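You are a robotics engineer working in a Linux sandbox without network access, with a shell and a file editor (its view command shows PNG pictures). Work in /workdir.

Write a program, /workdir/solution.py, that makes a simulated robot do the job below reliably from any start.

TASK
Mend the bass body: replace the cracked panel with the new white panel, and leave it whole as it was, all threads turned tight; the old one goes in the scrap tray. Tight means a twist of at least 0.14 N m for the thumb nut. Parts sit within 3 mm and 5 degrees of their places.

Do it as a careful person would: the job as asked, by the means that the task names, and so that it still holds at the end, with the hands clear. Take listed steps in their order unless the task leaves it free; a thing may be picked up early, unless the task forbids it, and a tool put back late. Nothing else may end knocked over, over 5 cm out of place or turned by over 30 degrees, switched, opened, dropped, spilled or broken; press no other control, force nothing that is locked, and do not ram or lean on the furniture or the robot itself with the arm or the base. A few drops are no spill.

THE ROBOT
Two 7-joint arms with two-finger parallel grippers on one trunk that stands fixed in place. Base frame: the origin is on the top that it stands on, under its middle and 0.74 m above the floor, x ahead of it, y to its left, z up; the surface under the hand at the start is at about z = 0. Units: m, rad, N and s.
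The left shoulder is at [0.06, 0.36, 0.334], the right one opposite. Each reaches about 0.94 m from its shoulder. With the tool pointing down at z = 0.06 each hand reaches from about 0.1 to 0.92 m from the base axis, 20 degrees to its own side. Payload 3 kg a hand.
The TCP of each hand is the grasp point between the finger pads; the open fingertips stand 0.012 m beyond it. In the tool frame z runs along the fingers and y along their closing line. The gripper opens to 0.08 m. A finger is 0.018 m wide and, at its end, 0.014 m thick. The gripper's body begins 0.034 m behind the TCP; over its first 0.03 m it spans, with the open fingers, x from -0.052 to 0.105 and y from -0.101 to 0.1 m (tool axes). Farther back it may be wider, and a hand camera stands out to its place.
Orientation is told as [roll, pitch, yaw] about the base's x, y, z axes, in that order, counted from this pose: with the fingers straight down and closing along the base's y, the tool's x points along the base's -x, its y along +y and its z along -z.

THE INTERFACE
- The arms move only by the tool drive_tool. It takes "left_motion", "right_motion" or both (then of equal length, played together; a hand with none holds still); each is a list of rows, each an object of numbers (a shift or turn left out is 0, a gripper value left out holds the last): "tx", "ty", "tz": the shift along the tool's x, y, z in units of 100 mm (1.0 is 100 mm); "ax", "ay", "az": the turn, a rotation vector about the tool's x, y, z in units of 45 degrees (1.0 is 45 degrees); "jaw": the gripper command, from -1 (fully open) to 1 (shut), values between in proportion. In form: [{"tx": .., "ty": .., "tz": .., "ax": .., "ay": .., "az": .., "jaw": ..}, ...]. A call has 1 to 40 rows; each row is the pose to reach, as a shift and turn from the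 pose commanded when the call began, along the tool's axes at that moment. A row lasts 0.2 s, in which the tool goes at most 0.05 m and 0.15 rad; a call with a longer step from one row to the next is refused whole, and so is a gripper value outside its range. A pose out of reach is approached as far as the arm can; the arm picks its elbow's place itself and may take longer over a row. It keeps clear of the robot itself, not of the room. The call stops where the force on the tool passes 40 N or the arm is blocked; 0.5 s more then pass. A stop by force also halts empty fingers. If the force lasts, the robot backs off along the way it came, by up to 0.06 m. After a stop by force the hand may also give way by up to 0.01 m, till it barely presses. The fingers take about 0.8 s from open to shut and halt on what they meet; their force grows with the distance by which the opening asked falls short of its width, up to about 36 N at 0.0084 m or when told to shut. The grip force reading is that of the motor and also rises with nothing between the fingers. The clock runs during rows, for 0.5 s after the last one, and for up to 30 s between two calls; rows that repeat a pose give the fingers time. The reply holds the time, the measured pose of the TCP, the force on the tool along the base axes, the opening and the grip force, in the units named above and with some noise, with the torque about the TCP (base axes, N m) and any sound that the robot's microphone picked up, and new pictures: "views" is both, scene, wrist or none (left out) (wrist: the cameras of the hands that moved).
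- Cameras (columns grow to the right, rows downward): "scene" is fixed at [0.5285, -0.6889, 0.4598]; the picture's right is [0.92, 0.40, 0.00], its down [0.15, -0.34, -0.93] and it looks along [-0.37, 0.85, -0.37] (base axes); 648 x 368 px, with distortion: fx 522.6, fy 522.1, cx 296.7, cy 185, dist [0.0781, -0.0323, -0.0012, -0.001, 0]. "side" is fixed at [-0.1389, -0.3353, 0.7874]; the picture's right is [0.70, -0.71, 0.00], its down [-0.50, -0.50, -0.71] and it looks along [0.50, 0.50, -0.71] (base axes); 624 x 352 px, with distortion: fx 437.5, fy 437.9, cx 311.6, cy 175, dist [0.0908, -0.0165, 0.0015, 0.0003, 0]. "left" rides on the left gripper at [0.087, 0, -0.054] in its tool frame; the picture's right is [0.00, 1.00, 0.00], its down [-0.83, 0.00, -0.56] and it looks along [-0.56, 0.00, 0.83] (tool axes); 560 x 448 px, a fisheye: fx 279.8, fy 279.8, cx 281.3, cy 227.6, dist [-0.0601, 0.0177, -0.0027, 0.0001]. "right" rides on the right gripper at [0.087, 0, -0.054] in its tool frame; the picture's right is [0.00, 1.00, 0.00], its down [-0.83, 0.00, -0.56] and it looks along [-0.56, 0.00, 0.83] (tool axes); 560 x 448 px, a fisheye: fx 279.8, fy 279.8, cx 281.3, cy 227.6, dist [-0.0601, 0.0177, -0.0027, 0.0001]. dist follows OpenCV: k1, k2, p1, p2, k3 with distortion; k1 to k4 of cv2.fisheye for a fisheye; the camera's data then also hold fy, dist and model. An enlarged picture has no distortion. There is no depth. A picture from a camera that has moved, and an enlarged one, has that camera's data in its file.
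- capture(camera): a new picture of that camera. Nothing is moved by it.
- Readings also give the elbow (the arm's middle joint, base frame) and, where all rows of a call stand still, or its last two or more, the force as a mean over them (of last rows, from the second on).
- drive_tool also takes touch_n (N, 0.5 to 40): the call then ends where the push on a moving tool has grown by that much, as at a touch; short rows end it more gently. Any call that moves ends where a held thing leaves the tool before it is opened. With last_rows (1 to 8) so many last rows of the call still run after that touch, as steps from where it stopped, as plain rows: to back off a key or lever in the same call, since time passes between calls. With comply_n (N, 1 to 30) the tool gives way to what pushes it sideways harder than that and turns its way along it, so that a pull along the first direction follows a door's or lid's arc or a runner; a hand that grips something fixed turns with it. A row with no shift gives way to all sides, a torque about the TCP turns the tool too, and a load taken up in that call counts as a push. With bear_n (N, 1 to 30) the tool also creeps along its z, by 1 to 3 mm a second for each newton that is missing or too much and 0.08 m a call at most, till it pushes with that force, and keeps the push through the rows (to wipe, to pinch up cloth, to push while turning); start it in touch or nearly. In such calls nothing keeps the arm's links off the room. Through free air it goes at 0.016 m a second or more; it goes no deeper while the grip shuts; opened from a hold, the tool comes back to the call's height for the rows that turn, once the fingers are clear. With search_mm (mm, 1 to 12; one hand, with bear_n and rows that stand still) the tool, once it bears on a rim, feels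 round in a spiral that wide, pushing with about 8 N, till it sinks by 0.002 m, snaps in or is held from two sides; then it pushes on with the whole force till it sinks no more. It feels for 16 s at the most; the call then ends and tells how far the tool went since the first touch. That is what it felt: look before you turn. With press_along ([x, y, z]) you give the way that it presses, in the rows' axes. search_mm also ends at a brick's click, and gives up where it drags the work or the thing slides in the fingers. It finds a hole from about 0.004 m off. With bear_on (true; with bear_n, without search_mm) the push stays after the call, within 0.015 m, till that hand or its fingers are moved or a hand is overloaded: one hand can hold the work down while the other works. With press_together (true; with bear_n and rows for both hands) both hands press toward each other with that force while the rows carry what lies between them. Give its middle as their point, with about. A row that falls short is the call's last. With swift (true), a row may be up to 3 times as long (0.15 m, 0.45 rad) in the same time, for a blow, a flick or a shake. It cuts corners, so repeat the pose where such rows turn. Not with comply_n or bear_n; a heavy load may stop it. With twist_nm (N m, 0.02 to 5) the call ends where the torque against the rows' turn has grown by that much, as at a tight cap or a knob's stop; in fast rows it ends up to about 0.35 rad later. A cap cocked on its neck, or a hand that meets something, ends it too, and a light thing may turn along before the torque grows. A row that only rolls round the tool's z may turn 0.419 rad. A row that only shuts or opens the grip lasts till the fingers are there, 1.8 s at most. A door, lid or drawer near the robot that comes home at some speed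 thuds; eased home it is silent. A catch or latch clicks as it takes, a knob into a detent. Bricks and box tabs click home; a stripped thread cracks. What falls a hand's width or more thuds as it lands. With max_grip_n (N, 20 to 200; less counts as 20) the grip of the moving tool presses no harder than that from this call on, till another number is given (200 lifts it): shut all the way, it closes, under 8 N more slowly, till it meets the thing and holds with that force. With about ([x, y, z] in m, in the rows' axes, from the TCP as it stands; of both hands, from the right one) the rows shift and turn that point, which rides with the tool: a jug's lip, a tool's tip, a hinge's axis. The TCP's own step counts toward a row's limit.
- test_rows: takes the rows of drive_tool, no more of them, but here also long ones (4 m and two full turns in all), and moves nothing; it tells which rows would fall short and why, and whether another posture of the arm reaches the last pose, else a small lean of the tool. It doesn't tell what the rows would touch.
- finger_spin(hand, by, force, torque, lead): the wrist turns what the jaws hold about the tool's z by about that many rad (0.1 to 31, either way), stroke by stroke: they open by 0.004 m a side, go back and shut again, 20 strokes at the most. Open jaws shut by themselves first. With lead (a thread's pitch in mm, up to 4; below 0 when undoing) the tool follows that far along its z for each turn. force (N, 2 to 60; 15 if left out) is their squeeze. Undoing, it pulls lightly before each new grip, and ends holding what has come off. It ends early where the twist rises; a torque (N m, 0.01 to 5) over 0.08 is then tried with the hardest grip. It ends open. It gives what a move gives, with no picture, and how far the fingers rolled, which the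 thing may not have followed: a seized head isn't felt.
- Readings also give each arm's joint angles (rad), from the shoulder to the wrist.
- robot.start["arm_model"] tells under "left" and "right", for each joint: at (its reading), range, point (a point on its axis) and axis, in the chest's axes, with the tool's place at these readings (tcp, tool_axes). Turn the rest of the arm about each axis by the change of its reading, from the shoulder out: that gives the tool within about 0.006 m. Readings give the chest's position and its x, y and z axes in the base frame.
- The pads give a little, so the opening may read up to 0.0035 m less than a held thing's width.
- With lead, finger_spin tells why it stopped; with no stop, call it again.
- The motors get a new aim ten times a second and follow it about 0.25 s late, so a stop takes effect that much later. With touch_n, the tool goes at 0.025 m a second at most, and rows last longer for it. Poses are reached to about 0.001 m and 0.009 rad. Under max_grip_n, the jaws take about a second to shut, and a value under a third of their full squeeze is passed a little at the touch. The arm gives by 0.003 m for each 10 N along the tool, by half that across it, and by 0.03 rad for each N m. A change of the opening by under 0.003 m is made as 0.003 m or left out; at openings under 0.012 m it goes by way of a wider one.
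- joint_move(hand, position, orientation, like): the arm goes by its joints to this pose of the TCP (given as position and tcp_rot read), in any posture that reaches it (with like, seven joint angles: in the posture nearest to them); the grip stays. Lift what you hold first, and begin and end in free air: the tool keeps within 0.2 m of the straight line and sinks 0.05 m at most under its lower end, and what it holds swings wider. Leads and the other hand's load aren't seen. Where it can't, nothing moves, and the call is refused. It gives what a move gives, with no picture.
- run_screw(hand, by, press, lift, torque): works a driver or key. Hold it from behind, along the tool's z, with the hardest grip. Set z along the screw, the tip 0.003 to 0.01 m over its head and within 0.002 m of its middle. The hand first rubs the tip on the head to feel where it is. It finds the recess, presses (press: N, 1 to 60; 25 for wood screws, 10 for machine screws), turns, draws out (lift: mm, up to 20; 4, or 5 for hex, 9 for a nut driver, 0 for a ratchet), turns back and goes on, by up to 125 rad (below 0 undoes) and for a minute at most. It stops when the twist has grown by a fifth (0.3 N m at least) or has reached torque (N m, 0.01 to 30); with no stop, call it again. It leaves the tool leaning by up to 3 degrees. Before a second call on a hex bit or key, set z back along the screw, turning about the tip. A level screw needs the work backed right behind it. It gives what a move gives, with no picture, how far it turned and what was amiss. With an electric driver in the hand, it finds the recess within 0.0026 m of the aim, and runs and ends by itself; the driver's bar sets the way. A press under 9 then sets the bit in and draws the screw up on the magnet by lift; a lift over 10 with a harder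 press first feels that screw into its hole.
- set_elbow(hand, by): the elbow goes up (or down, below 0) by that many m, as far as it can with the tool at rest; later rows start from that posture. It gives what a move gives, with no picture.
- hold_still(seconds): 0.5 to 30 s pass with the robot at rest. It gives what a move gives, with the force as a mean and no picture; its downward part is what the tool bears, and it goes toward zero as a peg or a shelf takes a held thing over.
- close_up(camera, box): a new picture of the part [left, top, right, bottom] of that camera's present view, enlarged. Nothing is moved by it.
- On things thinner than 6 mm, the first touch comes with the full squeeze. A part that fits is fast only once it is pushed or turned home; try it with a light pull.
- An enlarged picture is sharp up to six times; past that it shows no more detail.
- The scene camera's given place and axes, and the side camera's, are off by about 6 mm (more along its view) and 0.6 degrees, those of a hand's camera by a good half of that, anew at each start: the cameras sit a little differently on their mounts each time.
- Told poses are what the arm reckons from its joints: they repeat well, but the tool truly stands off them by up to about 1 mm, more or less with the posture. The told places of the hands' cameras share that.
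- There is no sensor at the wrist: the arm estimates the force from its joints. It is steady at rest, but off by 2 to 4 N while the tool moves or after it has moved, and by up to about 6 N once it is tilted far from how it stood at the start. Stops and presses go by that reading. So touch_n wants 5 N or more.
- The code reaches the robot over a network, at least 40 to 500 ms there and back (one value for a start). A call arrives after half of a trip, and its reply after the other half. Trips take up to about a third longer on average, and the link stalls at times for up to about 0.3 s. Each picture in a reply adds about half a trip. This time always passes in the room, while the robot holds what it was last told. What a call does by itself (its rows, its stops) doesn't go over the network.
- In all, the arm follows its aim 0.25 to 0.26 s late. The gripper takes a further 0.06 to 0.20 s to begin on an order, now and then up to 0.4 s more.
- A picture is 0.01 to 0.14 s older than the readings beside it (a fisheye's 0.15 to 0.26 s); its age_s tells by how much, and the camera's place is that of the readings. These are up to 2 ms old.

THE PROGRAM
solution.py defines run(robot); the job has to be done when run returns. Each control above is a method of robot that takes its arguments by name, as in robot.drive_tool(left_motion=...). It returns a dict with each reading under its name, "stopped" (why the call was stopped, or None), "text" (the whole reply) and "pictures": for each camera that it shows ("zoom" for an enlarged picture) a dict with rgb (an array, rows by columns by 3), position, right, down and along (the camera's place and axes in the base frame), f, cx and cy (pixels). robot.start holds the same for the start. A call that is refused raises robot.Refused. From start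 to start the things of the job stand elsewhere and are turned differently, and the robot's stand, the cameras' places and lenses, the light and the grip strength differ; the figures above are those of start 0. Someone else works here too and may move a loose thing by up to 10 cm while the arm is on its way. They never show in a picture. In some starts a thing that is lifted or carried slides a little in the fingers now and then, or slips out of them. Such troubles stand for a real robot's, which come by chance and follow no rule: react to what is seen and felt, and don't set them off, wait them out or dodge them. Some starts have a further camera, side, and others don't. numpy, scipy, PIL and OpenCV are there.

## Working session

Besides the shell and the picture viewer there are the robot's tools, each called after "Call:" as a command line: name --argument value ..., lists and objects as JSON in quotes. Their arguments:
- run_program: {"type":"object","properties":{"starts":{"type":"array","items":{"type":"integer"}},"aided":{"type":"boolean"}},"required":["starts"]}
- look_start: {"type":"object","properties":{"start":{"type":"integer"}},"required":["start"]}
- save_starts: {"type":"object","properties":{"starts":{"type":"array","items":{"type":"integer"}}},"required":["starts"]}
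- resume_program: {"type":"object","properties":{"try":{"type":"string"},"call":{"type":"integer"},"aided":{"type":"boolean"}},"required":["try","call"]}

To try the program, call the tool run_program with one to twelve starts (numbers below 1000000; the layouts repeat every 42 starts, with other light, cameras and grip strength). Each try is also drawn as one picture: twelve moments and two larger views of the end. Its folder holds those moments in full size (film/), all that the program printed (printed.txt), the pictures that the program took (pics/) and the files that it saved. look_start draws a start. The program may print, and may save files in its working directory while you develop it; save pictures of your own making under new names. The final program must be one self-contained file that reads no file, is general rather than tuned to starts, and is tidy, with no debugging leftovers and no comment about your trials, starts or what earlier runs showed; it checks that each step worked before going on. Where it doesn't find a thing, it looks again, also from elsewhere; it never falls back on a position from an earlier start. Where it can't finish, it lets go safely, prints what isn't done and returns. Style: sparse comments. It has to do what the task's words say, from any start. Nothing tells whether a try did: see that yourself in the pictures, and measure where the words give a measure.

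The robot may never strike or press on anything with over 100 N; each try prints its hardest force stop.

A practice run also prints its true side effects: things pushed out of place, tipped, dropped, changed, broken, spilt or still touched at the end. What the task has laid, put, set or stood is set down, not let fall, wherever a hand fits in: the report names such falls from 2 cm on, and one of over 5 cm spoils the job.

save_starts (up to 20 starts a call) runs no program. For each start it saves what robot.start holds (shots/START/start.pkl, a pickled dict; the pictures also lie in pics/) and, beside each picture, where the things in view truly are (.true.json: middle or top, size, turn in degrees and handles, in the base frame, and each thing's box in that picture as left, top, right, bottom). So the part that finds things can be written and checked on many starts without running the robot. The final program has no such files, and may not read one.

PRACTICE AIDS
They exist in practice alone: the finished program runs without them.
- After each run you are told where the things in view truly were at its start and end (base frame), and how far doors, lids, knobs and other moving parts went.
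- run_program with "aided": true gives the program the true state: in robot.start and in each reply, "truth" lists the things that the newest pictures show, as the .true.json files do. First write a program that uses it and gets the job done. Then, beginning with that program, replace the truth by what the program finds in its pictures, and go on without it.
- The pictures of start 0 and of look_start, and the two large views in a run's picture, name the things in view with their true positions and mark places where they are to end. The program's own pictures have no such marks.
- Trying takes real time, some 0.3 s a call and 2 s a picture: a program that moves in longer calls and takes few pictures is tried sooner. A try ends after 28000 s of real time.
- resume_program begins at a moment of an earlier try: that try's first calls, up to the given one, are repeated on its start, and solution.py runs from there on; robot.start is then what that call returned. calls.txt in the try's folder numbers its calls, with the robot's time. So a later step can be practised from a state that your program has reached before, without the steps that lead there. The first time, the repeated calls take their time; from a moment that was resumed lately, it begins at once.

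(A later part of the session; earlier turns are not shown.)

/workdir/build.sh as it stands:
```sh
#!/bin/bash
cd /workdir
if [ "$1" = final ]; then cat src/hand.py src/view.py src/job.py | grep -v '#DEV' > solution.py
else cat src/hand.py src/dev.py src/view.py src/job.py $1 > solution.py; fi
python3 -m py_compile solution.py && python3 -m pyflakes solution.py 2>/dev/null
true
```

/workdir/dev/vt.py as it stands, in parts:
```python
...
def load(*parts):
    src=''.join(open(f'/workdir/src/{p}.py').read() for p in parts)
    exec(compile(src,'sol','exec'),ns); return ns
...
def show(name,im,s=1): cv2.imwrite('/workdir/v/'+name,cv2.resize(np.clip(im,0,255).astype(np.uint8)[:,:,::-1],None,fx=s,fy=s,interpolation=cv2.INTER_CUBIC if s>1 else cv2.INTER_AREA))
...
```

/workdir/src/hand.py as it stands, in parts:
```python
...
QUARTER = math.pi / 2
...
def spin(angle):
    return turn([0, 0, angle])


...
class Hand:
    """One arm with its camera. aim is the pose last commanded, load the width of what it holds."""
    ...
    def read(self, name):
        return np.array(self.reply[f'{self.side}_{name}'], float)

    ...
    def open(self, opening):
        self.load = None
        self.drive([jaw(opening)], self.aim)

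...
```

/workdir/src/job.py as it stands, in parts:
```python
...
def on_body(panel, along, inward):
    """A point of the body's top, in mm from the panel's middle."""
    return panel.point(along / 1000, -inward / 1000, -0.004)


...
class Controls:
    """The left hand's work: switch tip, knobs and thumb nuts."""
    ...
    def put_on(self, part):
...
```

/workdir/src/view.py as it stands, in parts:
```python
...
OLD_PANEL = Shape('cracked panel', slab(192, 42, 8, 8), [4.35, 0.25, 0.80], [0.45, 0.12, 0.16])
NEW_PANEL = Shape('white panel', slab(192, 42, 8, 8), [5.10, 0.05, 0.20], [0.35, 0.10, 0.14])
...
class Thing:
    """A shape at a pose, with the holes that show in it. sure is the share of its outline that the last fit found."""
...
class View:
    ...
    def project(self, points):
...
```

```bash
cd /workdir && cat > src/t8.py <<'E'


def run(robot):
    c = Controls(Hand(robot, 'left')); h = c.hand
    c.panel = Thing(NEW_PANEL, [0.2545, -0.1625, 0.048], spin(QUARTER))
    robot.start['left_joint angles'] = [0.264, 0.14, 0.089, 1.922, -0.014, 1.08, 0.358]
    def go(tag, f):
        try:
            f(); print(tag, 'ok', h.read('position'), h.read('joint angles'), h.read('elbow'))
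        except Trouble as t:
            print(tag, t, h.read('position'), h.read('joint angles'), [l for l in h.reply['text'].splitlines() if 'reach' in l])
    go('first', c.come_back)
    robot.set_elbow(hand='right', by=0.2)
    go('again', c.come_back)
    go('unwind', h.unwind)
    go('again', c.come_back)
    go('park', c.make_room)
    go('again', c.come_back)
E
./build.sh src/t8.py
```

```text
(no output)
```

Call:
resume_program --try "runs/036_start114" --call 237

```text
start 114: the program ran to its end; ended at 540 s after 8 calls; force stops 0; side effects: none; picture: runs/040_start114/film.png
truly, at the start (base frame, m): white panel middle [0.223, 0.125, 0.012], turned -90.0 degrees; thumb nut middle [0.254, -0.091, 0.056], turned -90.0 degrees; dome knob middle [0.254, -0.091, 0.071], turned -90.0 degrees; thumb nut middle [0.254, -0.139, 0.056], turned -90.0 degrees; dome knob middle [0.254, -0.139, 0.071], turned -90.0 degrees; thumb nut middle [0.254, -0.187, 0.056], turned -90.0 degrees; dome knob middle [0.254, -0.187, 0.071], turned -90.0 degrees; switch tip middle [0.254, -0.235, 0.067], turned -90.0 degrees; cracked panel middle [0.254, -0.163, 0.048], turned -90.0 degrees; scrap tray top [0.347, 0.139, 0.004], turned -95.0 degrees; leaflet middle [0.554, 0.217, 0.133], turned -92.0 degrees; bass body middle [0.349, -0.24, 0.038], turned -90.0 degrees; scrap tray middle [0.347, 0.139, 0.013], turned -95.0 degrees
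truly, at the end (base frame, m): white panel middle [0.255, -0.162, 0.048], turned -90.0 degrees; thumb nut middle [0.329, -0.048, 0.048], turned 125.0 degrees; dome knob middle [0.38, -0.049, 0.053], turned -90.0 degrees; thumb nut middle [0.331, -0.085, 0.048], turned 126.0 degrees; dome knob middle [0.381, -0.085, 0.053], turned -90.0 degrees; thumb nut middle [0.33, -0.121, 0.048], turned 126.0 degrees; dome knob middle [0.38, -0.122, 0.053], turned -90.0 degrees; switch tip middle [0.428, -0.077, 0.054], turned -90.0 degrees; cracked panel middle [0.348, 0.14, 0.008], turned -95.0 degrees; scrap tray top [0.347, 0.139, 0.004], turned -95.0 degrees; bass body middle [0.349, -0.239, 0.038], turned -90.0 degrees; scrap tray middle [0.347, 0.139, 0.013], turned -95.0 degrees; patch plug middle [0.291, -0.671, 0.007], turned 132.0 degrees
first a joint of the left arm is at its end [ 0.2687 -0.1211  0.2613] [ 2.824 -0.539 -1.567  2.201 -0.635  1.047  0.182] ['left hand out of reach, approached as far as the arm can: row 23 (row 23: joint 1 at its end (1 is at the shoulder); short by 0.011 m and 0.035 rad)']
again a joint of the left arm is at its end [ 0.2663 -0.129   0.2601] [ 2.857 -0.531 -1.593  2.192 -0.634  1.03   0.166] ['left hand out of reach, approached as far as the arm can: row 28 (row 28: joint 1 at its end (1 is at the shoulder); short by 0.003 m and 0.017 rad)']
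unwind ok [ 0.2669 -0.1289  0.3189] [ 0.949 -0.038  0.216  2.149  0.016  1.028 -0.298] [0.0849 0.2941 0.6529]
again ok [ 0.2543 -0.1629  0.2505] [ 0.878  0.131  0.346  2.135 -0.061  0.885 -0.314] [0.1142 0.2508 0.637 ]
park ok [0.3574 0.6001 0.4208] [ 0.065 -0.693 -0.583  2.372 -0.363  1.389 -0.333] [-0.0859  0.4151  0.6209]
again ok [ 0.2555 -0.1621  0.2507] [ 0.88   0.129  0.34   2.136 -0.063  0.885 -0.305] [0.114  0.2521 0.6371]
```

```bash
cd /workdir && ./build.sh src/t9.py
```

```text
(no output)
```

Call:
run_program --starts '[120,100,104,107,113,116,119,122]' --aided true

```text
start 120: the program ran to its end; ended at 116 s after 82 calls; force stops 1, the hardest at 40 N; side effects: none; picture: runs/041_start120/film.png
truly, at the start (base frame, m): white panel middle [0.223, 0.175, 0.012], turned -90.0 degrees; thumb nut middle [0.254, -0.041, 0.056], turned -90.0 degrees; dome knob middle [0.254, -0.041, 0.071], turned -90.0 degrees; thumb nut middle [0.254, -0.089, 0.056], turned -90.0 degrees; dome knob middle [0.254, -0.089, 0.071], turned -90.0 degrees; thumb nut middle [0.254, -0.137, 0.056], turned -90.0 degrees; dome knob middle [0.254, -0.137, 0.071], turned -90.0 degrees; switch tip middle [0.254, -0.185, 0.067], turned -90.0 degrees; cracked panel middle [0.254, -0.113, 0.048], turned -90.0 degrees; scrap tray top [0.347, 0.205, 0.004], turned -92.0 degrees; leaflet middle [0.536, 0.26, 0.133], turned -87.0 degrees; bass body middle [0.349, -0.19, 0.038], turned -90.0 degrees; scrap tray middle [0.347, 0.205, 0.013], turned -92.0 degrees
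truly, at the end (base frame, m): white panel middle [0.223, 0.175, 0.012], turned -90.0 degrees; thumb nut middle [0.254, -0.041, 0.056], turned -90.0 degrees; dome knob middle [0.254, -0.041, 0.071], turned -90.0 degrees; thumb nut middle [0.254, -0.089, 0.056], turned -90.0 degrees; dome knob middle [0.254, -0.089, 0.071], turned -90.0 degrees; thumb nut middle [0.254, -0.137, 0.056], turned -90.0 degrees; dome knob middle [0.254, -0.137, 0.071], turned -90.0 degrees; switch tip middle [0.262, -0.171, 0.059], turned 160.0 degrees; cracked panel middle [0.254, -0.113, 0.048], turned -90.0 degrees; scrap tray top [0.347, 0.205, 0.004], turned -92.0 degrees; bass body middle [0.349, -0.19, 0.038], turned -90.0 degrees; scrap tray middle [0.347, 0.205, 0.013], turned -92.0 degrees; patch plug middle [0.291, -0.621, 0.007], turned 132.0 degrees; patch plug middle [0.249, -0.621, 0.007], turned 8.0 degrees
Trying again, as the fingers have no room at the switch tip.
Trying again, as the switch tip is not seen on its post.
Trying again, as the switch tip is not seen on its post.
Trying again, as the switch tip is not seen on its post.
Trying again, as the switch tip is not seen on its post.
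Trying again, as the switch tip is not seen on its post.
Trying again, as the switch tip is not seen on its post.
failed 1 the switch tip is not seen on its post

start 100: the program ran to its end; ended at 1604 s after 868 calls; force stops 6, the hardest at 40 N; side effects: gb nut1 is still touched; picture: runs/041_start100/film.png
truly, at the start (base frame, m): white panel middle [0.173, 0.175, 0.012], turned -90.0 degrees; thumb nut middle [0.204, -0.041, 0.056], turned -90.0 degrees; dome knob middle [0.204, -0.041, 0.071], turned -90.0 degrees; thumb nut middle [0.204, -0.089, 0.056], turned -90.0 degrees; dome knob middle [0.204, -0.089, 0.071], turned -90.0 degrees; thumb nut middle [0.204, -0.137, 0.056], turned -90.0 degrees; dome knob middle [0.204, -0.137, 0.071], turned -90.0 degrees; switch tip middle [0.204, -0.185, 0.067], turned -90.0 degrees; cracked panel middle [0.204, -0.113, 0.048], turned -90.0 degrees; scrap tray top [0.306, 0.216, 0.004], turned -99.0 degrees; leaflet middle [0.504, 0.254, 0.133], turned -93.0 degrees; bass body middle [0.299, -0.19, 0.038], turned -90.0 degrees; scrap tray middle [0.306, 0.216, 0.013], turned -99.0 degrees
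truly, at the end (base frame, m): white panel middle [0.173, 0.175, 0.012], turned -90.0 degrees; thumb nut middle [0.278, 0.004, 0.066], turned 53.0 degrees; dome knob middle [0.28, 0.002, 0.053], turned -160.0 degrees; thumb nut middle [0.279, -0.035, 0.048], turned 89.0 degrees; dome knob middle [0.258, -0.025, 0.053], turned -116.0 degrees; thumb nut middle [0.277, -0.071, 0.048], turned 92.0 degrees; dome knob middle [0.328, -0.071, 0.053], turned -86.0 degrees; switch tip middle [0.375, -0.028, 0.054], turned -56.0 degrees; cracked panel middle [0.204, -0.111, 0.048], turned -90.0 degrees; scrap tray top [0.306, 0.216, 0.004], turned -99.0 degrees; bass body middle [0.299, -0.189, 0.038], turned -90.0 degrees; scrap tray middle [0.306, 0.216, 0.013], turned -99.0 degrees; leaflet middle [0.504, 0.254, 0.133], turned -93.0 degrees; patch plug middle [0.241, -0.621, 0.007], turned 132.0 degrees
Trying again, as the thumb nut 3 does not stand.
Trying again, as the thumb nut 3 does not stand.
Trying again, as the left hand met something.
Trying again, as the left hand met something.
Trying again, as the left hand met something.
Trying again, as the left hand met something.
Trying again, as the left hand met something.
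failed 12 the left hand met something

start 104: the program ran to its end; ended at 2194 s after 1183 calls; force stops 0; side effects: none; picture: runs/041_start104/film.png
truly, at the start (base frame, m): white panel middle [0.273, 0.225, 0.012], turned -90.0 degrees; thumb nut middle [0.304, 0.009, 0.056], turned -90.0 degrees; dome knob middle [0.304, 0.009, 0.071], turned -90.0 degrees; thumb nut middle [0.304, -0.039, 0.056], turned -90.0 degrees; dome knob middle [0.304, -0.039, 0.071], turned -90.0 degrees; thumb nut middle [0.304, -0.087, 0.056], turned -90.0 degrees; dome knob middle [0.304, -0.087, 0.071], turned -90.0 degrees; switch tip middle [0.304, -0.135, 0.067], turned -90.0 degrees; cracked panel middle [0.304, -0.063, 0.048], turned -90.0 degrees; scrap tray top [0.386, 0.269, 0.004], turned -76.0 degrees; leaflet middle [0.624, 0.321, 0.133], turned -90.0 degrees; scrap tray middle [0.386, 0.269, 0.013], turned -76.0 degrees; bass body middle [0.399, -0.14, 0.038], turned -90.0 degrees
truly, at the end (base frame, m): white panel middle [0.273, 0.225, 0.012], turned -90.0 degrees; thumb nut middle [0.332, 0.011, 0.053], turned -168.0 degrees; dome knob middle [0.382, 0.052, 0.053], turned 132.0 degrees; thumb nut middle [0.305, -0.037, 0.064], turned 145.0 degrees; dome knob middle [0.382, 0.015, 0.053], turned 47.0 degrees; thumb nut middle [0.306, -0.038, 0.072], turned 39.0 degrees; dome knob middle [0.382, -0.021, 0.053], turned -150.0 degrees; switch tip middle [0.481, 0.021, 0.054], turned 132.0 degrees; cracked panel middle [0.305, -0.061, 0.048], turned -90.0 degrees; scrap tray top [0.386, 0.269, 0.004], turned -76.0 degrees; bass body middle [0.399, -0.139, 0.038], turned -90.0 degrees; scrap tray middle [0.386, 0.269, 0.013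], turned -76.0 degrees; leaflet middle [0.624, 0.321, 0.133], turned -90.0 degrees; patch plug middle [0.341, -0.571, 0.007], turned 132.0 degrees; patch plug middle [0.299, -0.571, 0.007], turned 8.0 degrees; power plug middle [0.257, -0.578, 0.006], turned 8.0 degrees
Trying again, as the dome knob 3 was not found.
Trying again, as the fingers do not hold the thumb nut 2.
Trying again, as the thumb nut 2 was not found.
Trying again, as the thumb nut 3 was not found.
Trying again, as the thumb nut 3 was not found.
Trying again, as the thumb nut 3 was not found.
Trying again, as the thumb nut 3 was not found.
ok

start 107: the program ran to its end; ended at 931 s after 466 calls; force stops 2, the hardest at 40 N; side effects: gb body is still touched; picture: runs/041_start107/film.png
truly, at the start (base frame, m): white panel middle [0.223, 0.175, 0.012], turned -90.0 degrees; thumb nut middle [0.254, -0.041, 0.056], turned -90.0 degrees; dome knob middle [0.254, -0.041, 0.071], turned -90.0 degrees; thumb nut middle [0.254, -0.089, 0.056], turned -90.0 degrees; dome knob middle [0.254, -0.089, 0.071], turned -90.0 degrees; thumb nut middle [0.254, -0.137, 0.056], turned -90.0 degrees; dome knob middle [0.254, -0.137, 0.071], turned -90.0 degrees; switch tip middle [0.254, -0.185, 0.067], turned -90.0 degrees; cracked panel middle [0.254, -0.113, 0.048], turned -90.0 degrees; scrap tray top [0.34, 0.231, 0.004], turned -96.0 degrees; leaflet middle [0.555, 0.267, 0.133], turned -88.0 degrees; scrap tray middle [0.34, 0.231, 0.013], turned -96.0 degrees; bass body middle [0.349, -0.19, 0.038], turned -90.0 degrees
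truly, at the end (base frame, m): white panel middle [0.223, 0.175, 0.012], turned -90.0 degrees; thumb nut middle [0.254, -0.04, 0.056], turned -90.0 degrees; dome knob middle [0.38, 0.001, 0.053], turned -93.0 degrees; thumb nut middle [0.254, -0.088, 0.056], turned -90.0 degrees; dome knob middle [0.307, -0.13, 0.055], turned 47.0 degrees; thumb nut middle [0.217, -0.161, 0.048], turned 54.0 degrees; dome knob middle [0.33, -0.07, 0.053], turned -168.0 degrees; switch tip middle [0.427, -0.027, 0.054], turned -82.0 degrees; cracked panel middle [0.254, -0.112, 0.048], turned -90.0 degrees; scrap tray top [0.34, 0.231, 0.004], turned -96.0 degrees; bass body middle [0.349, -0.189, 0.038], turned -90.0 degrees; scrap tray middle [0.34, 0.231, 0.013], turned -96.0 degrees; patch plug middle [0.291, -0.621, 0.007], turned 132.0 degrees; patch plug middle [0.249, -0.621, 0.007], turned 8.0 degrees
Trying again, as the fingers do not hold the thumb nut 1.
Trying again, as the left hand met something.
Trying again, as the left hand met something.
Trying again, as the fingers do not hold the thumb nut 1.
Trying again, as the fingers do not hold the thumb nut 1.
Trying again, as the fingers do not hold the thumb nut 1.
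Trying again, as the fingers do not hold the thumb nut 1.
failed 6 the fingers do not hold the thumb nut 1

start 113: the program ran to its end; ended at 1250 s after 616 calls; force stops 0; side effects: gb body is still touched; picture: runs/041_start113/film.png
truly, at the start (base frame, m): white panel middle [0.172, 0.241, 0.012], turned -96.0 degrees; thumb nut middle [0.204, 0.009, 0.056], turned -90.0 degrees; dome knob middle [0.204, 0.009, 0.071], turned -90.0 degrees; thumb nut middle [0.204, -0.039, 0.056], turned -90.0 degrees; dome knob middle [0.204, -0.039, 0.071], turned -90.0 degrees; thumb nut middle [0.204, -0.087, 0.056], turned -90.0 degrees; dome knob middle [0.204, -0.087, 0.071], turned -90.0 degrees; switch tip middle [0.204, -0.135, 0.067], turned -90.0 degrees; cracked panel middle [0.204, -0.063, 0.048], turned -90.0 degrees; scrap tray top [0.323, 0.256, 0.004], turned -98.0 degrees; leaflet middle [0.514, 0.306, 0.133], turned -92.0 degrees; scrap tray middle [0.323, 0.256, 0.013], turned -98.0 degrees; bass body middle [0.299, -0.14, 0.038], turned -90.0 degrees
truly, at the end (base frame, m): white panel middle [0.172, 0.241, 0.012], turned -96.0 degrees; thumb nut middle [0.205, 0.011, 0.056], turned -90.0 degrees; dome knob middle [0.33, 0.052, 0.053], turned -36.0 degrees; thumb nut middle [0.205, -0.037, 0.056], turned -90.0 degrees; dome knob middle [0.33, 0.014, 0.053], turned -86.0 degrees; thumb nut middle [0.205, -0.085, 0.056], turned 139.0 degrees; dome knob middle [0.33, -0.021, 0.053], turned -91.0 degrees; switch tip middle [0.378, 0.022, 0.054], turned 61.0 degrees; cracked panel middle [0.204, -0.061, 0.048], turned -90.0 degrees; scrap tray top [0.323, 0.256, 0.004], turned -98.0 degrees; bass body middle [0.299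, -0.139, 0.038], turned -90.0 degrees; scrap tray middle [0.323, 0.256, 0.013], turned -98.0 degrees; patch plug middle [0.241, -0.571, 0.007], turned 132.0 degrees; patch plug middle [0.199, -0.571, 0.007], turned 8.0 degrees
Trying again, as the grasp missed.
Trying again, as the grasp missed.
Trying again, as the grasp missed.
Trying again, as the grasp missed.
Trying again, as the grasp missed.
Trying again, as the grasp missed.
Trying again, as the grasp missed.
failed 7 the grasp missed

start 116: the program ran to its end; ended at 1011 s after 646 calls; force stops 0; side effects: none; picture: runs/041_start116/film.png
truly, at the start (base frame, m): white panel middle [0.273, 0.275, 0.012], turned -90.0 degrees; thumb nut middle [0.304, 0.059, 0.056], turned -90.0 degrees; dome knob middle [0.304, 0.059, 0.071], turned -90.0 degrees; thumb nut middle [0.304, 0.011, 0.056], turned -90.0 degrees; dome knob middle [0.304, 0.011, 0.071], turned -90.0 degrees; thumb nut middle [0.304, -0.037, 0.056], turned -90.0 degrees; dome knob middle [0.304, -0.037, 0.071], turned -90.0 degrees; switch tip middle [0.304, -0.085, 0.067], turned -90.0 degrees; cracked panel middle [0.304, -0.013, 0.048], turned -90.0 degrees; scrap tray top [0.391, 0.329, 0.004], turned -100.0 degrees; bass body middle [0.399, -0.09, 0.038], turned -90.0 degrees; leaflet middle [0.604, 0.371, 0.133], turned -90.0 degrees; scrap tray middle [0.391, 0.329, 0.013], turned -100.0 degrees
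truly, at the end (base frame, m): white panel middle [0.273, 0.275, 0.012], turned -90.0 degrees; thumb nut middle [0.304, 0.059, 0.056], turned -90.0 degrees; dome knob middle [0.43, 0.101, 0.053], turned -65.0 degrees; thumb nut middle [0.304, 0.011, 0.056], turned -90.0 degrees; dome knob middle [0.43, 0.065, 0.053], turned -152.0 degrees; thumb nut middle [0.381, 0.029, 0.066], turned 113.0 degrees; dome knob middle [0.379, 0.029, 0.053], turned 79.0 degrees; switch tip middle [0.476, 0.072, 0.054], turned 124.0 degrees; cracked panel middle [0.304, -0.013, 0.048], turned -90.0 degrees; scrap tray top [0.391, 0.329, 0.004], turned -100.0 degrees; bass body middle [0.399, -0.09, 0.038], turned -90.0 degrees; scrap tray middle [0.391, 0.329, 0.013], turned -100.0 degrees; patch plug middle [0.341, -0.521, 0.007], turned 132.0 degrees; patch plug middle [0.299, -0.521, 0.007], turned 8.0 degrees; power plug middle [0.257, -0.528, 0.006], turned 8.0 degrees; leaflet middle [0.604, 0.371, 0.133], turned -90.0 degrees
Trying again, as the thumb nut 1 does not stand.
Trying again, as the thumb nut 1 does not stand.
Trying again, as the thumb nut 1 does not stand.
Trying again, as the thumb nut 1 does not stand.
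Trying again, as the thumb nut 1 does not stand.
Trying again, as the thumb nut 1 does not stand.
Trying again, as the thumb nut 1 does not stand.
failed 6 the thumb nut 1 does not stand

start 119: the program ran to its end; ended at 1662 s after 927 calls; force stops 0; side effects: none; picture: runs/041_start119/film.png
truly, at the start (base frame, m): white panel middle [0.273, 0.125, 0.012], turned -90.0 degrees; thumb nut middle [0.304, -0.091, 0.056], turned -90.0 degrees; dome knob middle [0.304, -0.091, 0.071], turned -90.0 degrees; thumb nut middle [0.304, -0.139, 0.056], turned -90.0 degrees; dome knob middle [0.304, -0.139, 0.071], turned -90.0 degrees; thumb nut middle [0.304, -0.187, 0.056], turned -90.0 degrees; dome knob middle [0.304, -0.187, 0.071], turned -90.0 degrees; switch tip middle [0.304, -0.235, 0.067], turned -90.0 degrees; cracked panel middle [0.304, -0.163, 0.048], turned -90.0 degrees; scrap tray top [0.417, 0.148, 0.004], turned -88.0 degrees; leaflet middle [0.602, 0.207, 0.133], turned -92.0 degrees; bass body middle [0.399, -0.24, 0.038], turned -90.0 degrees; scrap tray middle [0.417, 0.148, 0.013], turned -88.0 degrees
truly, at the end (base frame, m): white panel middle [0.273, 0.125, 0.012], turned -90.0 degrees; thumb nut middle [0.289, -0.08, 0.056], turned -89.0 degrees; dome knob middle [0.415, -0.039, 0.053], turned -177.0 degrees; thumb nut middle [0.318, -0.101, 0.053], turned -174.0 degrees; dome knob middle [0.416, -0.075, 0.053], turned -179.0 degrees; thumb nut middle [0.368, -0.11, 0.048], turned -84.0 degrees; dome knob middle [0.365, -0.075, 0.053], turned -28.0 degrees; switch tip middle [0.476, -0.247, 0.051], turned -86.0 degrees; cracked panel middle [0.291, -0.151, 0.048], turned -89.0 degrees; scrap tray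 top [0.417, 0.148, 0.004], turned -88.0 degrees; bass body middle [0.388, -0.226, 0.038], turned -89.0 degrees; patch plug middle [0.341, -0.671, 0.007], turned 132.0 degrees; patch plug middle [0.299, -0.671, 0.007], turned 8.0 degrees; power plug middle [0.257, -0.678, 0.006], turned 8.0 degrees
Trying again, as the fingers have no room at the thumb nut 2.
Trying again, as the thumb nut 2 was not found.
Trying again, as the grasp missed.
Trying again, as the grasp missed.
Trying again, as the thumb nut 2 was not found.
Trying again, as the grasp missed.
Trying again, as the fingers have no room at the thumb nut 2.
failed 9 the left hand cannot reach there

start 122: the program ran to its end; ended at 1600 s after 846 calls; force stops 0; side effects: none; picture: runs/041_start122/film.png
truly, at the start (base frame, m): white panel middle [0.173, 0.225, 0.012], turned -90.0 degrees; thumb nut middle [0.204, 0.009, 0.056], turned -90.0 degrees; dome knob middle [0.204, 0.009, 0.071], turned -90.0 degrees; thumb nut middle [0.204, -0.039, 0.056], turned -90.0 degrees; dome knob middle [0.204, -0.039, 0.071], turned -90.0 degrees; thumb nut middle [0.204, -0.087, 0.056], turned -90.0 degrees; dome knob middle [0.204, -0.087, 0.071], turned -90.0 degrees; switch tip middle [0.204, -0.135, 0.067], turned -90.0 degrees; cracked panel middle [0.204, -0.063, 0.048], turned -90.0 degrees; scrap tray top [0.341, 0.241, 0.004], turned -93.0 degrees; leaflet middle [0.516, 0.311, 0.133], turned -89.0 degrees; bass body middle [0.299, -0.14, 0.038], turned -90.0 degrees; scrap tray middle [0.341, 0.241, 0.013], turned -93.0 degrees
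truly, at the end (base frame, m): white panel middle [0.173, 0.225, 0.012], turned -90.0 degrees; thumb nut middle [0.275, 0.055, 0.048], turned 176.0 degrees; dome knob middle [0.321, 0.051, 0.053], turned 104.0 degrees; thumb nut middle [0.231, -0.024, 0.048], turned -51.0 degrees; dome knob middle [0.323, 0.016, 0.053], turned -88.0 degrees; thumb nut middle [0.273, -0.02, 0.048], turned 143.0 degrees; dome knob middle [0.274, 0.017, 0.053], turned -143.0 degrees; switch tip middle [0.369, 0.024, 0.054], turned -124.0 degrees; cracked panel middle [0.2, -0.061, 0.048], turned -89.0 degrees; scrap tray top [0.341, 0.241, 0.004], turned -93.0 degrees; bass body middle [0.296, -0.137, 0.038], turned -90.0 degrees; scrap tray middle [0.341, 0.241, 0.013], turned -93.0 degrees; leaflet middle [0.516, 0.311, 0.133], turned -89.0 degrees; patch plug middle [0.241, -0.571, 0.007], turned 132.0 degrees; patch plug middle [0.199, -0.571, 0.007], turned 8.0 degrees
Trying again, as the grasp missed.
ok
```

```bash
cd /workdir && for f in runs/041_start*/log.txt; do echo "== ${f:14:3}"; grep -n "FELL\|RESULT\|TROUBLE\|SETUP" $f | sed 's/TROUBLE take_off//; s/FELL //; s/RESULT [0-9]* //; s/thumb //g; s/dome //; s/\.0//g; s/ the / /g' | awk -F: '{if ($2 ~ /^[0-9]+ /) printf "\n%s:%s", $1, $2; else printf " |%s", $2}' | cut -c1-220; echo; done
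```

```text
== 100

46:1 switch tip [44, 21, 4] -65 107 |ok 89
143:2 knob 1 [-0, 1, 24] -83 0 |ok 21
192:3 knob 2 [-0, 49, 23] -90 0 |ok 129
316:4 knob 3 [30, 10, 6] -91 89 |ok 83
431:5 nut 1 [-0, 0, 16] 126 0 |ok 97
487:6 nut 1 [0, 1, 16] 122 0 |ok 94
543:7 nut 1 [0, 0, 16] 119 0 |ok 96
637:8 nut 2 [-0, 1, 16] 126 0 |ok 98
693:9 nut 2 [-1, 2, 16] -146 0 |ok 95
749:10 nut 2 [50, 12, 0] 166 0 |ok 36
833:11 nut 3 [26, 12, 6] 134 145 |ok 36
912:12 nut 3 [27, 11, 6] 134 145 | nut 3 does not stand | nut 3 does not stand | left hand met something | left hand met something | left hand met something | left hand met something | left hand met something | left hand

== 104

46:1 switch tip [-20, -42, 3] -92 87 |ok 99
141:2 knob 1 [16, 23, 13] -90 0 |ok 37
205:3 knob 2 [-1, 48, 23] -90 0 |ok 201
359:4 knob 3 [42, 10, 6] -90 88 | knob 3 was not found |ok 207
623:5 nut 1 [-1, 1, 16] 130 0 |ok 103
679:6 nut 1 [32, 22, 6] 95 90 |ok 98
758:7 nut 1 [15, 31, 8] -86 0 |ok 42 | fingers do not hold nut 2
867:8 nut 2 [-0, -0, 16] 137 0 |ok 105
923:9 nut 2 [-1, 0, 16] 145 0 |ok 43
969:10 nut 2 [-1, -1, 24] 39 0 | nut 2 was not found |ok 98
1143:11 nut 3 [31, 10, 0] 89 180 |ok 41
1189:12 nut 3 [26, -0, 5] -168 32 | nut 3 was not found |ok 148 |SETUP FAILED nut 3 was not found | nut 3 was not found | nut 3 was not found | nut 3 was not found

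== 107

46:1 switch tip [1, -15, 11] -5 89 |ok 103
140:2 knob 1 [0, 47, 23] -90 0 |ok 105
233:3 knob 2 [41, 13, 6] -90 88 |ok 100
325:4 knob 3 [0, 0, 24] -93 0 |ok 26
396:5 nut 1 [-3, 8, 14] -179 90 |ok 67
498:6 nut 1 [-3, 8, 14] -179 90 | fingers do not hold nut 1 | left hand met something | left hand met something | fingers do not hold nut 1 | fingers do not hold nut 1 | fingers do not hold nut 1 | fingers do not hold nu

== 113

46:1 switch tip [2, -54, 3] 95 90 |ok 83
139:2 knob 1 [-0, -0, 24] -90 0 |ok 20
188:3 knob 2 [-0, 0, 24] -85 0 |ok 20
237:4 knob 3 [55, 35, 6] -47 88 |ok 83
356:5 nut 1 [18, 18, 8] 148 180 |ok 30
402:6 nut 1 [9, 15, 8] 148 180 |ok 32
448:7 nut 1 [1, 1, 8] 172 180 | grasp missed | grasp missed | grasp missed | grasp missed | grasp missed | grasp missed | grasp missed | grasp missed |FAILED grasp missed

== 116

46:1 switch tip [11, 9, 11] -52 89 |ok 86
140:2 knob 1 [9, 27, 13] 93 180 |ok 133
264:3 knob 2 [-0, 48, 23] -90 0 |ok 43
331:4 knob 3 [5, 6, 27] -90 60 |ok 88
446:5 nut 1 [11, 18, 8] 127 0 |ok 37
515:6 nut 1 [-0, 0, 16] 126 0 | nut 1 does not stand | nut 1 does not stand | nut 1 does not stand | nut 1 does not stand | nut 1 does not stand | nut 1 does not stand | nut 1 does not stand | nut 1 does not stand |FAILE

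== 119

46:1 switch tip [-2, -15, 12] 108 109 |ok 23
95:2 knob 1 [0, -0, 24] -92 0 |ok 23
145:3 knob 2 [36, 10, 6] -90 88 |ok 188
321:4 knob 3 [43, 9, 6] -90 88 |ok 84
434:5 nut 1 [0, -1, 16] 128 0 |ok 97
490:6 nut 1 [-2, -0, 16] 88 0 |ok 98
546:7 nut 1 [-1, -0, 16] -17 0 |ok 98
640:8 nut 2 [25, 27, 6] -176 144 |ok 38 |SETUP FAILED nut 2 was not found | fingers have no room at nut 2 | nut 2 was not found | grasp missed | grasp missed | nut 2 was not found | grasp missed | fingers have no room at

== 120

46:1 switch tip [5, 2, 31] -90 6 | fingers have no room at switch tip | switch tip is not seen on its post | switch tip is not seen on its post | switch tip is not seen on its post | switch tip is not seen on its post | 

== 122

46:1 switch tip [-1, -15, 12] 25 107 |ok 86
151:2 knob 1 [16, 17, 14] -7 88 | grasp missed |ok 116
291:3 knob 2 [-0, 0, 24] -89 0 |ok 21
340:4 knob 3 [52, 39, 6] 103 88 |ok 89
456:5 nut 1 [14, 25, 8] 128 0 |ok 32
502:6 nut 1 [-0, -1, 16] 127 0 |ok 96
558:7 nut 1 [15, 26, 8] 157 180 |ok 33
642:8 nut 2 [0, 0, 16] 130 0 |ok 97
698:9 nut 2 [-2, 0, 16] -92 0 |ok 97
754:10 nut 2 [31, 15, 4] -50 156 |ok 42
851:11 nut 3 [-0, 0, 16] 130 0 |ok 97
907:12 nut 3 [11, 4, 14] -83 90 |ok 91
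994:13 nut 3 [1, 1, 16] -179 0 |ok 94
```

```bash
cd /workdir && s(){ sed -n "$2,$3p" runs/041_start$1/log.txt | grep -v "^  #" | sed 's/thumb //g; s/dome //; s/ sw [-0-9.]*//; s/true yaw [-0-9.]* //; s/SEE //' | grep -v "^watch" | cut -c1-120; }; echo H; s 104 758 800 | head -12; s 104 867 970; echo B; s 116 446 570 | head -24; echo; grep -h -B1 "THREAD thumb" runs/03[2-4]_*/log.txt | grep -o "t180\|t17[0-9]" | sort | uniq -c
```

```text
H
FELL 7 nut 1 [15.0, 31.0, 8.0] -86.0 0
on post nut [0.2961, -0.0864, 0.0592] yaw 0.0 tilt 0 sure 0.32 err [-23.9, -31.4, 3.2] tilt 0
cand nut [0.3201, -0.0548, 0.0576] yaw 0.0 tilt 0 sure 0.75 err [0.1, 0.2, 1.6] tilt 0
cand nut [0.3199, -0.0559, 0.0601] yaw 90.3 tilt 79 sure 0.56 err [-0.1, -0.9, 4.1] tilt 0
cand nut [0.3188, -0.0646, 0.0139] yaw 0.0 tilt 0 sure 0.31 err [-1.2, -9.6, -42.1] tilt 0
cand nut [0.3313, -0.0693, 0.0234] yaw 90.0 tilt 80 sure 0.38 err [11.3, -14.3, -32.6] tilt 0
cand nut [0.3666, -0.1455, 0.0235] yaw -175.7 tilt 91 sure 0.28 err [46.6, -90.5, -32.5] tilt 0
cand nut [0.3912, -0.1309, -0.0039] yaw 0.0 tilt 0 sure 0.26 err [71.2, -75.9, -59.9] tilt 0
cand nut [0.3606, -0.1981, 0.0403] yaw -0.0 tilt 88 sure 0.37 err [40.6, -143.1, -15.7] tilt 0
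cand nut [0.3597, -0.1944, 0.0486] yaw -0.7 tilt 86 sure 0.61 err [39.7, -139.4, -7.4] tilt 0
cand nut [0.3717, -0.1605, 0.0175] yaw -90.2 tilt 95 sure 0.39 err [51.7, -105.5, -38.5] tilt 0
cand nut [0.4324, -0.0228, 0.0549] yaw 0.0 tilt 0 sure 0.94 err [112.4, 32.2, -1.1] tilt 0
FELL 8 nut 2 [-0.0, -0.0, 16.0] 137.0 0
on post nut [0.3052, -0.0383, 0.0634] yaw 0.0 tilt 0 sure 0.48 err [0.2, -0.3, -0.6] tilt 0
stood nut [0.382, 0.0134, 0.048] yaw 0.0 tilt 0 sure 0.82 err [-0.0, -0.6, 0.0] tilt 0
RESULT 8 ok 105
standing nut [0.3833, 0.014, 0.0495] yaw 0.0 tilt 0 sure 0.71 err [1.3, -0.0, 1.5] tilt 0
FELL 9 nut 2 [-1.0, 0.0, 16.0] 145.0 0
on post nut [0.3048, -0.0388, 0.0625] yaw 0.0 tilt 0 sure 0.38 err [-0.2, -1.8, -1.5] tilt 0
cand nut [0.2734, -0.0409, 0.0489] yaw 0.0 tilt 0 sure 0.81 err [0.4, 1.1, 0.9] tilt 0
found nut [0.274, -0.0418, 0.0492] yaw 0.0 tilt 0 sure 0.73 err [1.0, 0.2, 1.2] tilt 0
stood nut [0.3825, 0.0171, 0.048] yaw 0.0 tilt 0 sure 0.82 err [0.5, 1.1, 0.0] tilt 0
RESULT 9 ok 43
standing nut [0.3835, 0.0165, 0.0488] yaw 0.0 tilt 0 sure 0.71 err [1.5, 0.5, 0.8] tilt 0
FELL 10 nut 2 [-1.0, -1.0, 24.0] 39.0 0
B
FELL 5 nut 1 [11.0, 18.0, 8.0] 127.0 0
on post nut [0.3015, -0.041, 0.0571] yaw 0.0 tilt 0 sure 0.09 err [-13.5, -22.0, 1.1] tilt 0
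cand nut [0.3151, -0.0193, 0.0572] yaw 0.0 tilt 0 sure 0.6 err [0.1, -0.3, 1.2] tilt 0
cand nut [0.3151, -0.0193, 0.0572] yaw 0.0 tilt 0 sure 0.6 err [0.1, -0.3, 1.2] tilt 0
cand nut [0.299, -0.0402, 0.0173] yaw 167.5 tilt 88 sure 0.41 err [-16.0, -21.2, -38.7] tilt 0
cand nut [0.3308, -0.023, 0.0115] yaw -5.4 tilt 84 sure 0.26 err [15.8, -4.0, -44.5] tilt 0
cand nut [0.3892, -0.0503, -0.0001] yaw 0.8 tilt 81 sure 0.52 err [74.2, -31.3, -56.1] tilt 0
cand nut [0.3639, -0.0766, 0.0361] yaw -13.8 tilt 91 sure 0.35 err [48.9, -57.6, -19.9] tilt 0
cand nut [0.3684, -0.1386, 0.0441] yaw 0.0 tilt 0 sure 0.28 err [53.4, -119.6, -11.9] tilt 0
cand nut [0.3684, -0.1384, 0.0443] yaw 0.0 tilt 0 sure 0.27 err [53.4, -119.4, -11.7] tilt 0
cand nut [0.3809, -0.0812, 0.0072] yaw 0.0 tilt 0 sure 0.24 err [65.9, -62.2, -48.8] tilt 0
cand nut [0.4347, 0.0279, 0.049] yaw 177.2 tilt 84 sure 0.79 err [119.7, 46.9, -7.0] tilt 0
cand nut [0.4296, 0.0285, 0.0551] yaw 0.0 tilt 0 sure 0.98 err [114.6, 47.5, -0.9] tilt 0
found nut [0.43, 0.0284, 0.0545] yaw 0.0 tilt 0 sure 0.73 err [115.0, 47.4, -1.5] tilt 0
stood nut [0.3795, 0.023, 0.048] yaw 0.0 tilt 0 sure 0.6 err [75.5, 12.0, -8.0] tilt 0
RESULT 5 ok 37
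standing nut [0.3795, 0.0236, 0.0482] yaw 0.0 tilt 0 sure 0.34 err [75.5, 12.6, -7.8] tilt 0
cand nut [0.3151, -0.0196, 0.0562] yaw 0.0 tilt 0 sure 0.86 err [0.1, -0.6, 0.2] tilt 0
found nut [0.3152, -0.0193, 0.0566] yaw 0.0 tilt 0 sure 0.61 err [0.2, -0.3, 0.6] tilt 0
FELL 6 nut 1 [-0.0, 0.0, 16.0] 126.0 0
on post nut [0.3043, -0.0359, 0.065] yaw 0.0 tilt 0 sure 0.65 err [0.3, 1.1, 1.0] tilt 0
stood nut [0.3779, 0.0279, 0.048] yaw 0.0 tilt 0 sure 0.14 err [-2.1, -1.1, -18.0] tilt 3
TROUBLE take_off the nut 1 does not stand
on post nut [0.3065, -0.0396, 0.0634] yaw 0.0 tilt 0 sure 0.08 err [2.5, -50.6, 7.4] tilt 0
```

```bash
cd /workdir && grep -h "^FELL \[('thumb" runs/03[2-4]_*/log.txt | sed "s/), .*//; s/.*\], //" | tr '\n' ';'; echo; grep -n "RESULT 6" -B3 runs/041_start113/log.txt | cut -c1-150; sed -n 440,452p runs/041_start113/log.txt | cut -c1-200; cat > src/t8.py <<'E'


def run(robot):
    c = Controls(Hand(robot, 'left')); h = c.hand
    h.mount = np.array(MOUNT) / 1000
    c.panel = Thing(OLD_PANEL, [0.2045, -0.0615, 0.048], spin(QUARTER))
    for p in c.parts[:5]:
        p.place = on_body(c.panel, *p.way[-1])
    try:
        c.put_on(c.parts[4])
    except Trouble as t:
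        print('failed', t)
E
echo "MOUNT = $(grep MOUNT runs/041_start113/log.txt | head -1 | sed 's/MOUNT //; s/\].*/]/')" >> src/t8.py; ./build.sh src/t8.py
```

```text
129.0, 0;128.0, 0;118.0, 0;128.0, 0;-90.0, 0;-90.0, 0;91.0, 0;125.0, 25;164.0, 0)];123.0, 25;125.0, 0;125.0, 0;127.0, 0;127.0, 0;104.0, 0;130.0, 0;121.0, 0;106.0, 0;88.0, 0;126.0, 0;126.0, 0;102.0, 0;133.0, 0;126.0, 0;126.0, 0;-90.0, 0;136.0, 0;127.0, 0;129.0, 0;144.0, 0;92.0, 0;-90.0, 0;125.0, 0;126.0, 0;126.0, 0;103.0, 0;122.0, 0;-90.0, 0;118.0, 0;126.0, 0;123.0, 0;-90.0, 0;121.0, 0;129.0, 0;91.0, 0;-90.0, 0;-90.0, 0;130.0, 0;105.0, 0;119.0, 25;120.0, 0;130.0, 0;107.0, 0;
431-  #361 t568.9 l [0.2792, -0.0202, 0.0585] [-1.571, -0.004, 0.002] F [-1.3, 1.0, 1.5] Mz 0.14 op 0.034 0.1   
432-  #362 t570.3 l [0.2794, -0.0209, 0.1197] [-1.571, 0.002, 0.002] F [-1.7, 1.3, -0.8] Mz -0.02 op 0.034 0.1 wrist   
433-SEE stood thumb nut [0.2792, -0.0208, 0.048] yaw 0.0 tilt 0 sure 0.86 sw 0.26 err [0.2, -0.8, 0.0] true yaw 163.0 tilt 180
434:RESULT 6 ok 32
  #367 t577.8 l [0.2792, -0.0204, 0.0579] [-1.571, 0.0, 0.002] F [-1.0, 1.6, 1.8] Mz 0.14 op 0.034 0.0 10   
  #368 t578.9 l [0.2791, -0.0204, 0.0578] [-1.571, 0.002, -0.007] F [-0.6, 1.6, 1.8] Mz 0.35 op 0.0205 41.2   
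  #369 t580.3 l [0.2792, -0.0204, 0.0975] [-1.579, -0.002, 0.002] F [-1.2, 2.0, -0.6] Mz -0.36 op 0.0205 41.5   HELD thumb nut [0, 0, 9] y163 t180
  #370 t582.1 l [0.2039, -0.086, 0.0965] [-1.578, 0.002, -0.0] F [0.4, 1.4, 1.1] Mz 0.03 op 0.0205 41.1   HELD thumb nut [0, 0, 9] y163 t180
  #371 t583.1 l [0.204, -0.087, 0.0943] [-1.576, 0.0, 0.0] F [-0.6, 1.6, 1.7] Mz 0.11 op 0.0205 41.1   HELD thumb nut [0, 0, 9] y163 t180
  #372 t583.9 l [0.206, -0.0856, 0.0921] [-1.576, 0.0, 0.002] F [-1.1, 0.2, 1.2] Mz 0.0 op 0.0205 41.3   HELD thumb nut [0, 0, 9] y163 t180
  #373 t584.9 l [0.206, -0.0855, 0.092] [-1.576, 0.0, 0.002] F [-1.2, 0.2, 1.5] Mz 0.0 op 0.0264 0.1   
  #374 t586.5 l [0.206, -0.0855, 0.092] [-1.576, 0.0, 0.002] F [-1.2, 0.2, 1.6] Mz 0.01 op 0.0264 0.1 1.0   
FELL 7 thumb nut 1 [1.0, 1.0, 8.0] 172.0 180
  #375 t587.5 l [0.206, -0.0855, 0.092] [-1.576, 0.0, 0.002] F [-1.1, 0.2, 1.6] Mz 0.01 op 0.0333 0.1   
  #376 t588.5 l [0.2058, -0.0855, 0.1206] [-1.576, 0.0, 0.0] F [-1.1, 0.5, -0.5] Mz 0.05 op 0.0333 0.0   
  #377 t589.2 l [0.2059, -0.0856, 0.1203] [-1.576, 0.0, 0.0] F [-1.1, 0.6, -0.5] Mz 0.05 op 0.0333 0.0   
  #378 t590.6 l [0.2045, -0.1269, 0.1201] [-1.576, 0.0, 0.0] F [-1.8, 1.9, 1.1] Mz 0.17 op 0.0333 0.0 wrist   
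```

Call:
resume_program --try "runs/041_start113" --call 362 --aided true

```text
start 113: the program ran to its end; ended at 807 s after 40 calls; force stops 0; side effects: none; picture: runs/042_start113/film.png
truly, at the start (base frame, m): white panel middle [0.172, 0.241, 0.012], turned -96.0 degrees; thumb nut middle [0.204, 0.009, 0.056], turned -90.0 degrees; dome knob middle [0.204, 0.009, 0.071], turned -90.0 degrees; thumb nut middle [0.204, -0.039, 0.056], turned -90.0 degrees; dome knob middle [0.204, -0.039, 0.071], turned -90.0 degrees; thumb nut middle [0.204, -0.087, 0.056], turned -90.0 degrees; dome knob middle [0.204, -0.087, 0.071], turned -90.0 degrees; switch tip middle [0.204, -0.135, 0.067], turned -90.0 degrees; cracked panel middle [0.204, -0.063, 0.048], turned -90.0 degrees; scrap tray top [0.323, 0.256, 0.004], turned -98.0 degrees; leaflet middle [0.514, 0.306, 0.133], turned -92.0 degrees; scrap tray middle [0.323, 0.256, 0.013], turned -98.0 degrees; bass body middle [0.299, -0.14, 0.038], turned -90.0 degrees
truly, at the end (base frame, m): white panel middle [0.172, 0.241, 0.012], turned -96.0 degrees; thumb nut middle [0.204, 0.009, 0.056], turned -90.0 degrees; dome knob middle [0.33, 0.051, 0.053], turned -36.0 degrees; thumb nut middle [0.204, -0.039, 0.056], turned -90.0 degrees; dome knob middle [0.329, 0.014, 0.053], turned -86.0 degrees; thumb nut middle [0.205, -0.086, 0.056], turned -123.0 degrees; dome knob middle [0.329, -0.021, 0.053], turned -90.0 degrees; switch tip middle [0.377, 0.022, 0.054], turned 62.0 degrees; cracked panel middle [0.204, -0.063, 0.048], turned -90.0 degrees; scrap tray top [0.323, 0.256, 0.004], turned -98.0 degrees; bass body middle [0.299, -0.14, 0.038], turned -90.0 degrees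; scrap tray middle [0.323, 0.256, 0.013], turned -98.0 degrees; patch plug middle [0.241, -0.571, 0.007], turned 132.0 degrees; patch plug middle [0.199, -0.571, 0.007], turned 8.0 degrees
failed the thumb nut 1 does not get tight
```

```bash
cd /workdir && sed 's/F \[.*, \([-0-9.]*\)\] Mz/Fz \1 Mz/; s/\] \[\([-0-9.]*\),[^]]*\] Fz/] \1 Fz/' runs/042_start113/log.txt | cut -c1-175 | sed -n '9,16p;33,40p'; cat > dev/vn.py <<'E'
import sys,os; sys.path.insert(0,'dev')
from vt import *
S=load('hand','view'); S['log']=lambda *a:None
ims=[]
for run,n,k in (('113',5,5),('113',5,6),('113',6,5),('122',7,5),('122',5,5),('122',5,6),('104',7,5),('116',5,3)):
    d=pickle.load(open(f'runs/041_start{run}/drop{n}.pkl','rb')); p,fa,T=d['looks'][min(k,len(d['looks'])-1)]
    v=S['View'](p,d['mount'],fa); c=v.project(np.array(d['fell']['centre'])).astype(int); x,y=np.clip(c-40,0,[480,368])
    im=cv2.resize(v.rgb[y:y+80,x:x+80],None,fx=3,fy=3,interpolation=cv2.INTER_CUBIC); cv2.putText(im,f"{run} t{d['fell']['tilt']}",(3,18),0,.6,(255,255,255),1); ims.append(im)
show('m.png',np.vstack([np.hstack(ims[i:i+4]) for i in (0,4)]))
E
python3 dev/vn.py
```

```text
  #7 t580.7 l [0.2792, -0.0207, 0.0579] -1.574 Fz 1.8 Mz -0.02 op 0.0201 40.6   
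  #8 t582.1 l [0.2789, -0.0205, 0.0969] -1.574 Fz -0.2 Mz -0.13 op 0.0201 40.7   HELD thumb nut [1, 0, 10] y163 t180
  #9 t583.9 l [0.2044, -0.0864, 0.097] -1.581 Fz -0.4 Mz -0.03 op 0.0201 40.9   HELD thumb nut [0, 0, 10] y162 t180
  #10 t584.9 l [0.2045, -0.0864, 0.0948] -1.573 Fz 0.8 Mz -0.02 op 0.0201 41.2   HELD thumb nut [0, -1, 10] y163 t180
  #11 t587.9 l [0.2044, -0.0869, 0.0722] -1.573 Fz 1.8 Mz 0.39 op 0.0201 41.1 6   HELD thumb nut [1, 1, 9] y163 t180
THREAD thumb nut 1 0.0722
  #12 t588.9 l [0.2044, -0.0869, 0.072] -1.573 Fz 2.1 Mz 0.39 op 0.0314 0.2   
  #13 t590.1 l [0.2045, -0.0867, 0.0671] -1.573 Fz 2.5 Mz 0.21 op 0.0314 0.0   
  #30 t699.0 l [0.2049, -0.0861, 0.0682] -1.583 Fz 0.2 Mz -0.01 op 0.0323 0.0   
  #31 t738.2 l [0.2048, -0.0863, 0.068] -2.152 Fz 0.4 Mz 0.07 op 0.0323 0.0 10 15 0.22 1.25   
  #32 t739.0 l [0.2048, -0.0863, 0.068] -2.152 Fz 0.4 Mz 0.07 op 0.0323 0.1   
  #33 t740.0 l [0.2042, -0.0868, 0.0682] -1.574 Fz -0.7 Mz 0.19 op 0.0323 0.1   
  #34 t741.0 l [0.2041, -0.0863, 0.0683] -1.578 Fz -0.8 Mz 0.19 op 0.0323 0.1   
  #35 t771.4 l [0.2035, -0.0852, 0.0674] -5.3 Fz 1.7 Mz 0.08 op 0.0323 0.1 10 15 0.22 1.25   
  #36 t772.1 l [0.2035, -0.0852, 0.0674] -5.3 Fz 1.6 Mz 0.08 op 0.0323 0.1   
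  #37 t774.7 l [0.2039, -0.0857, 0.0668] -1.567 Fz 0.2 Mz -0.01 op 0.0323 0.1   
```

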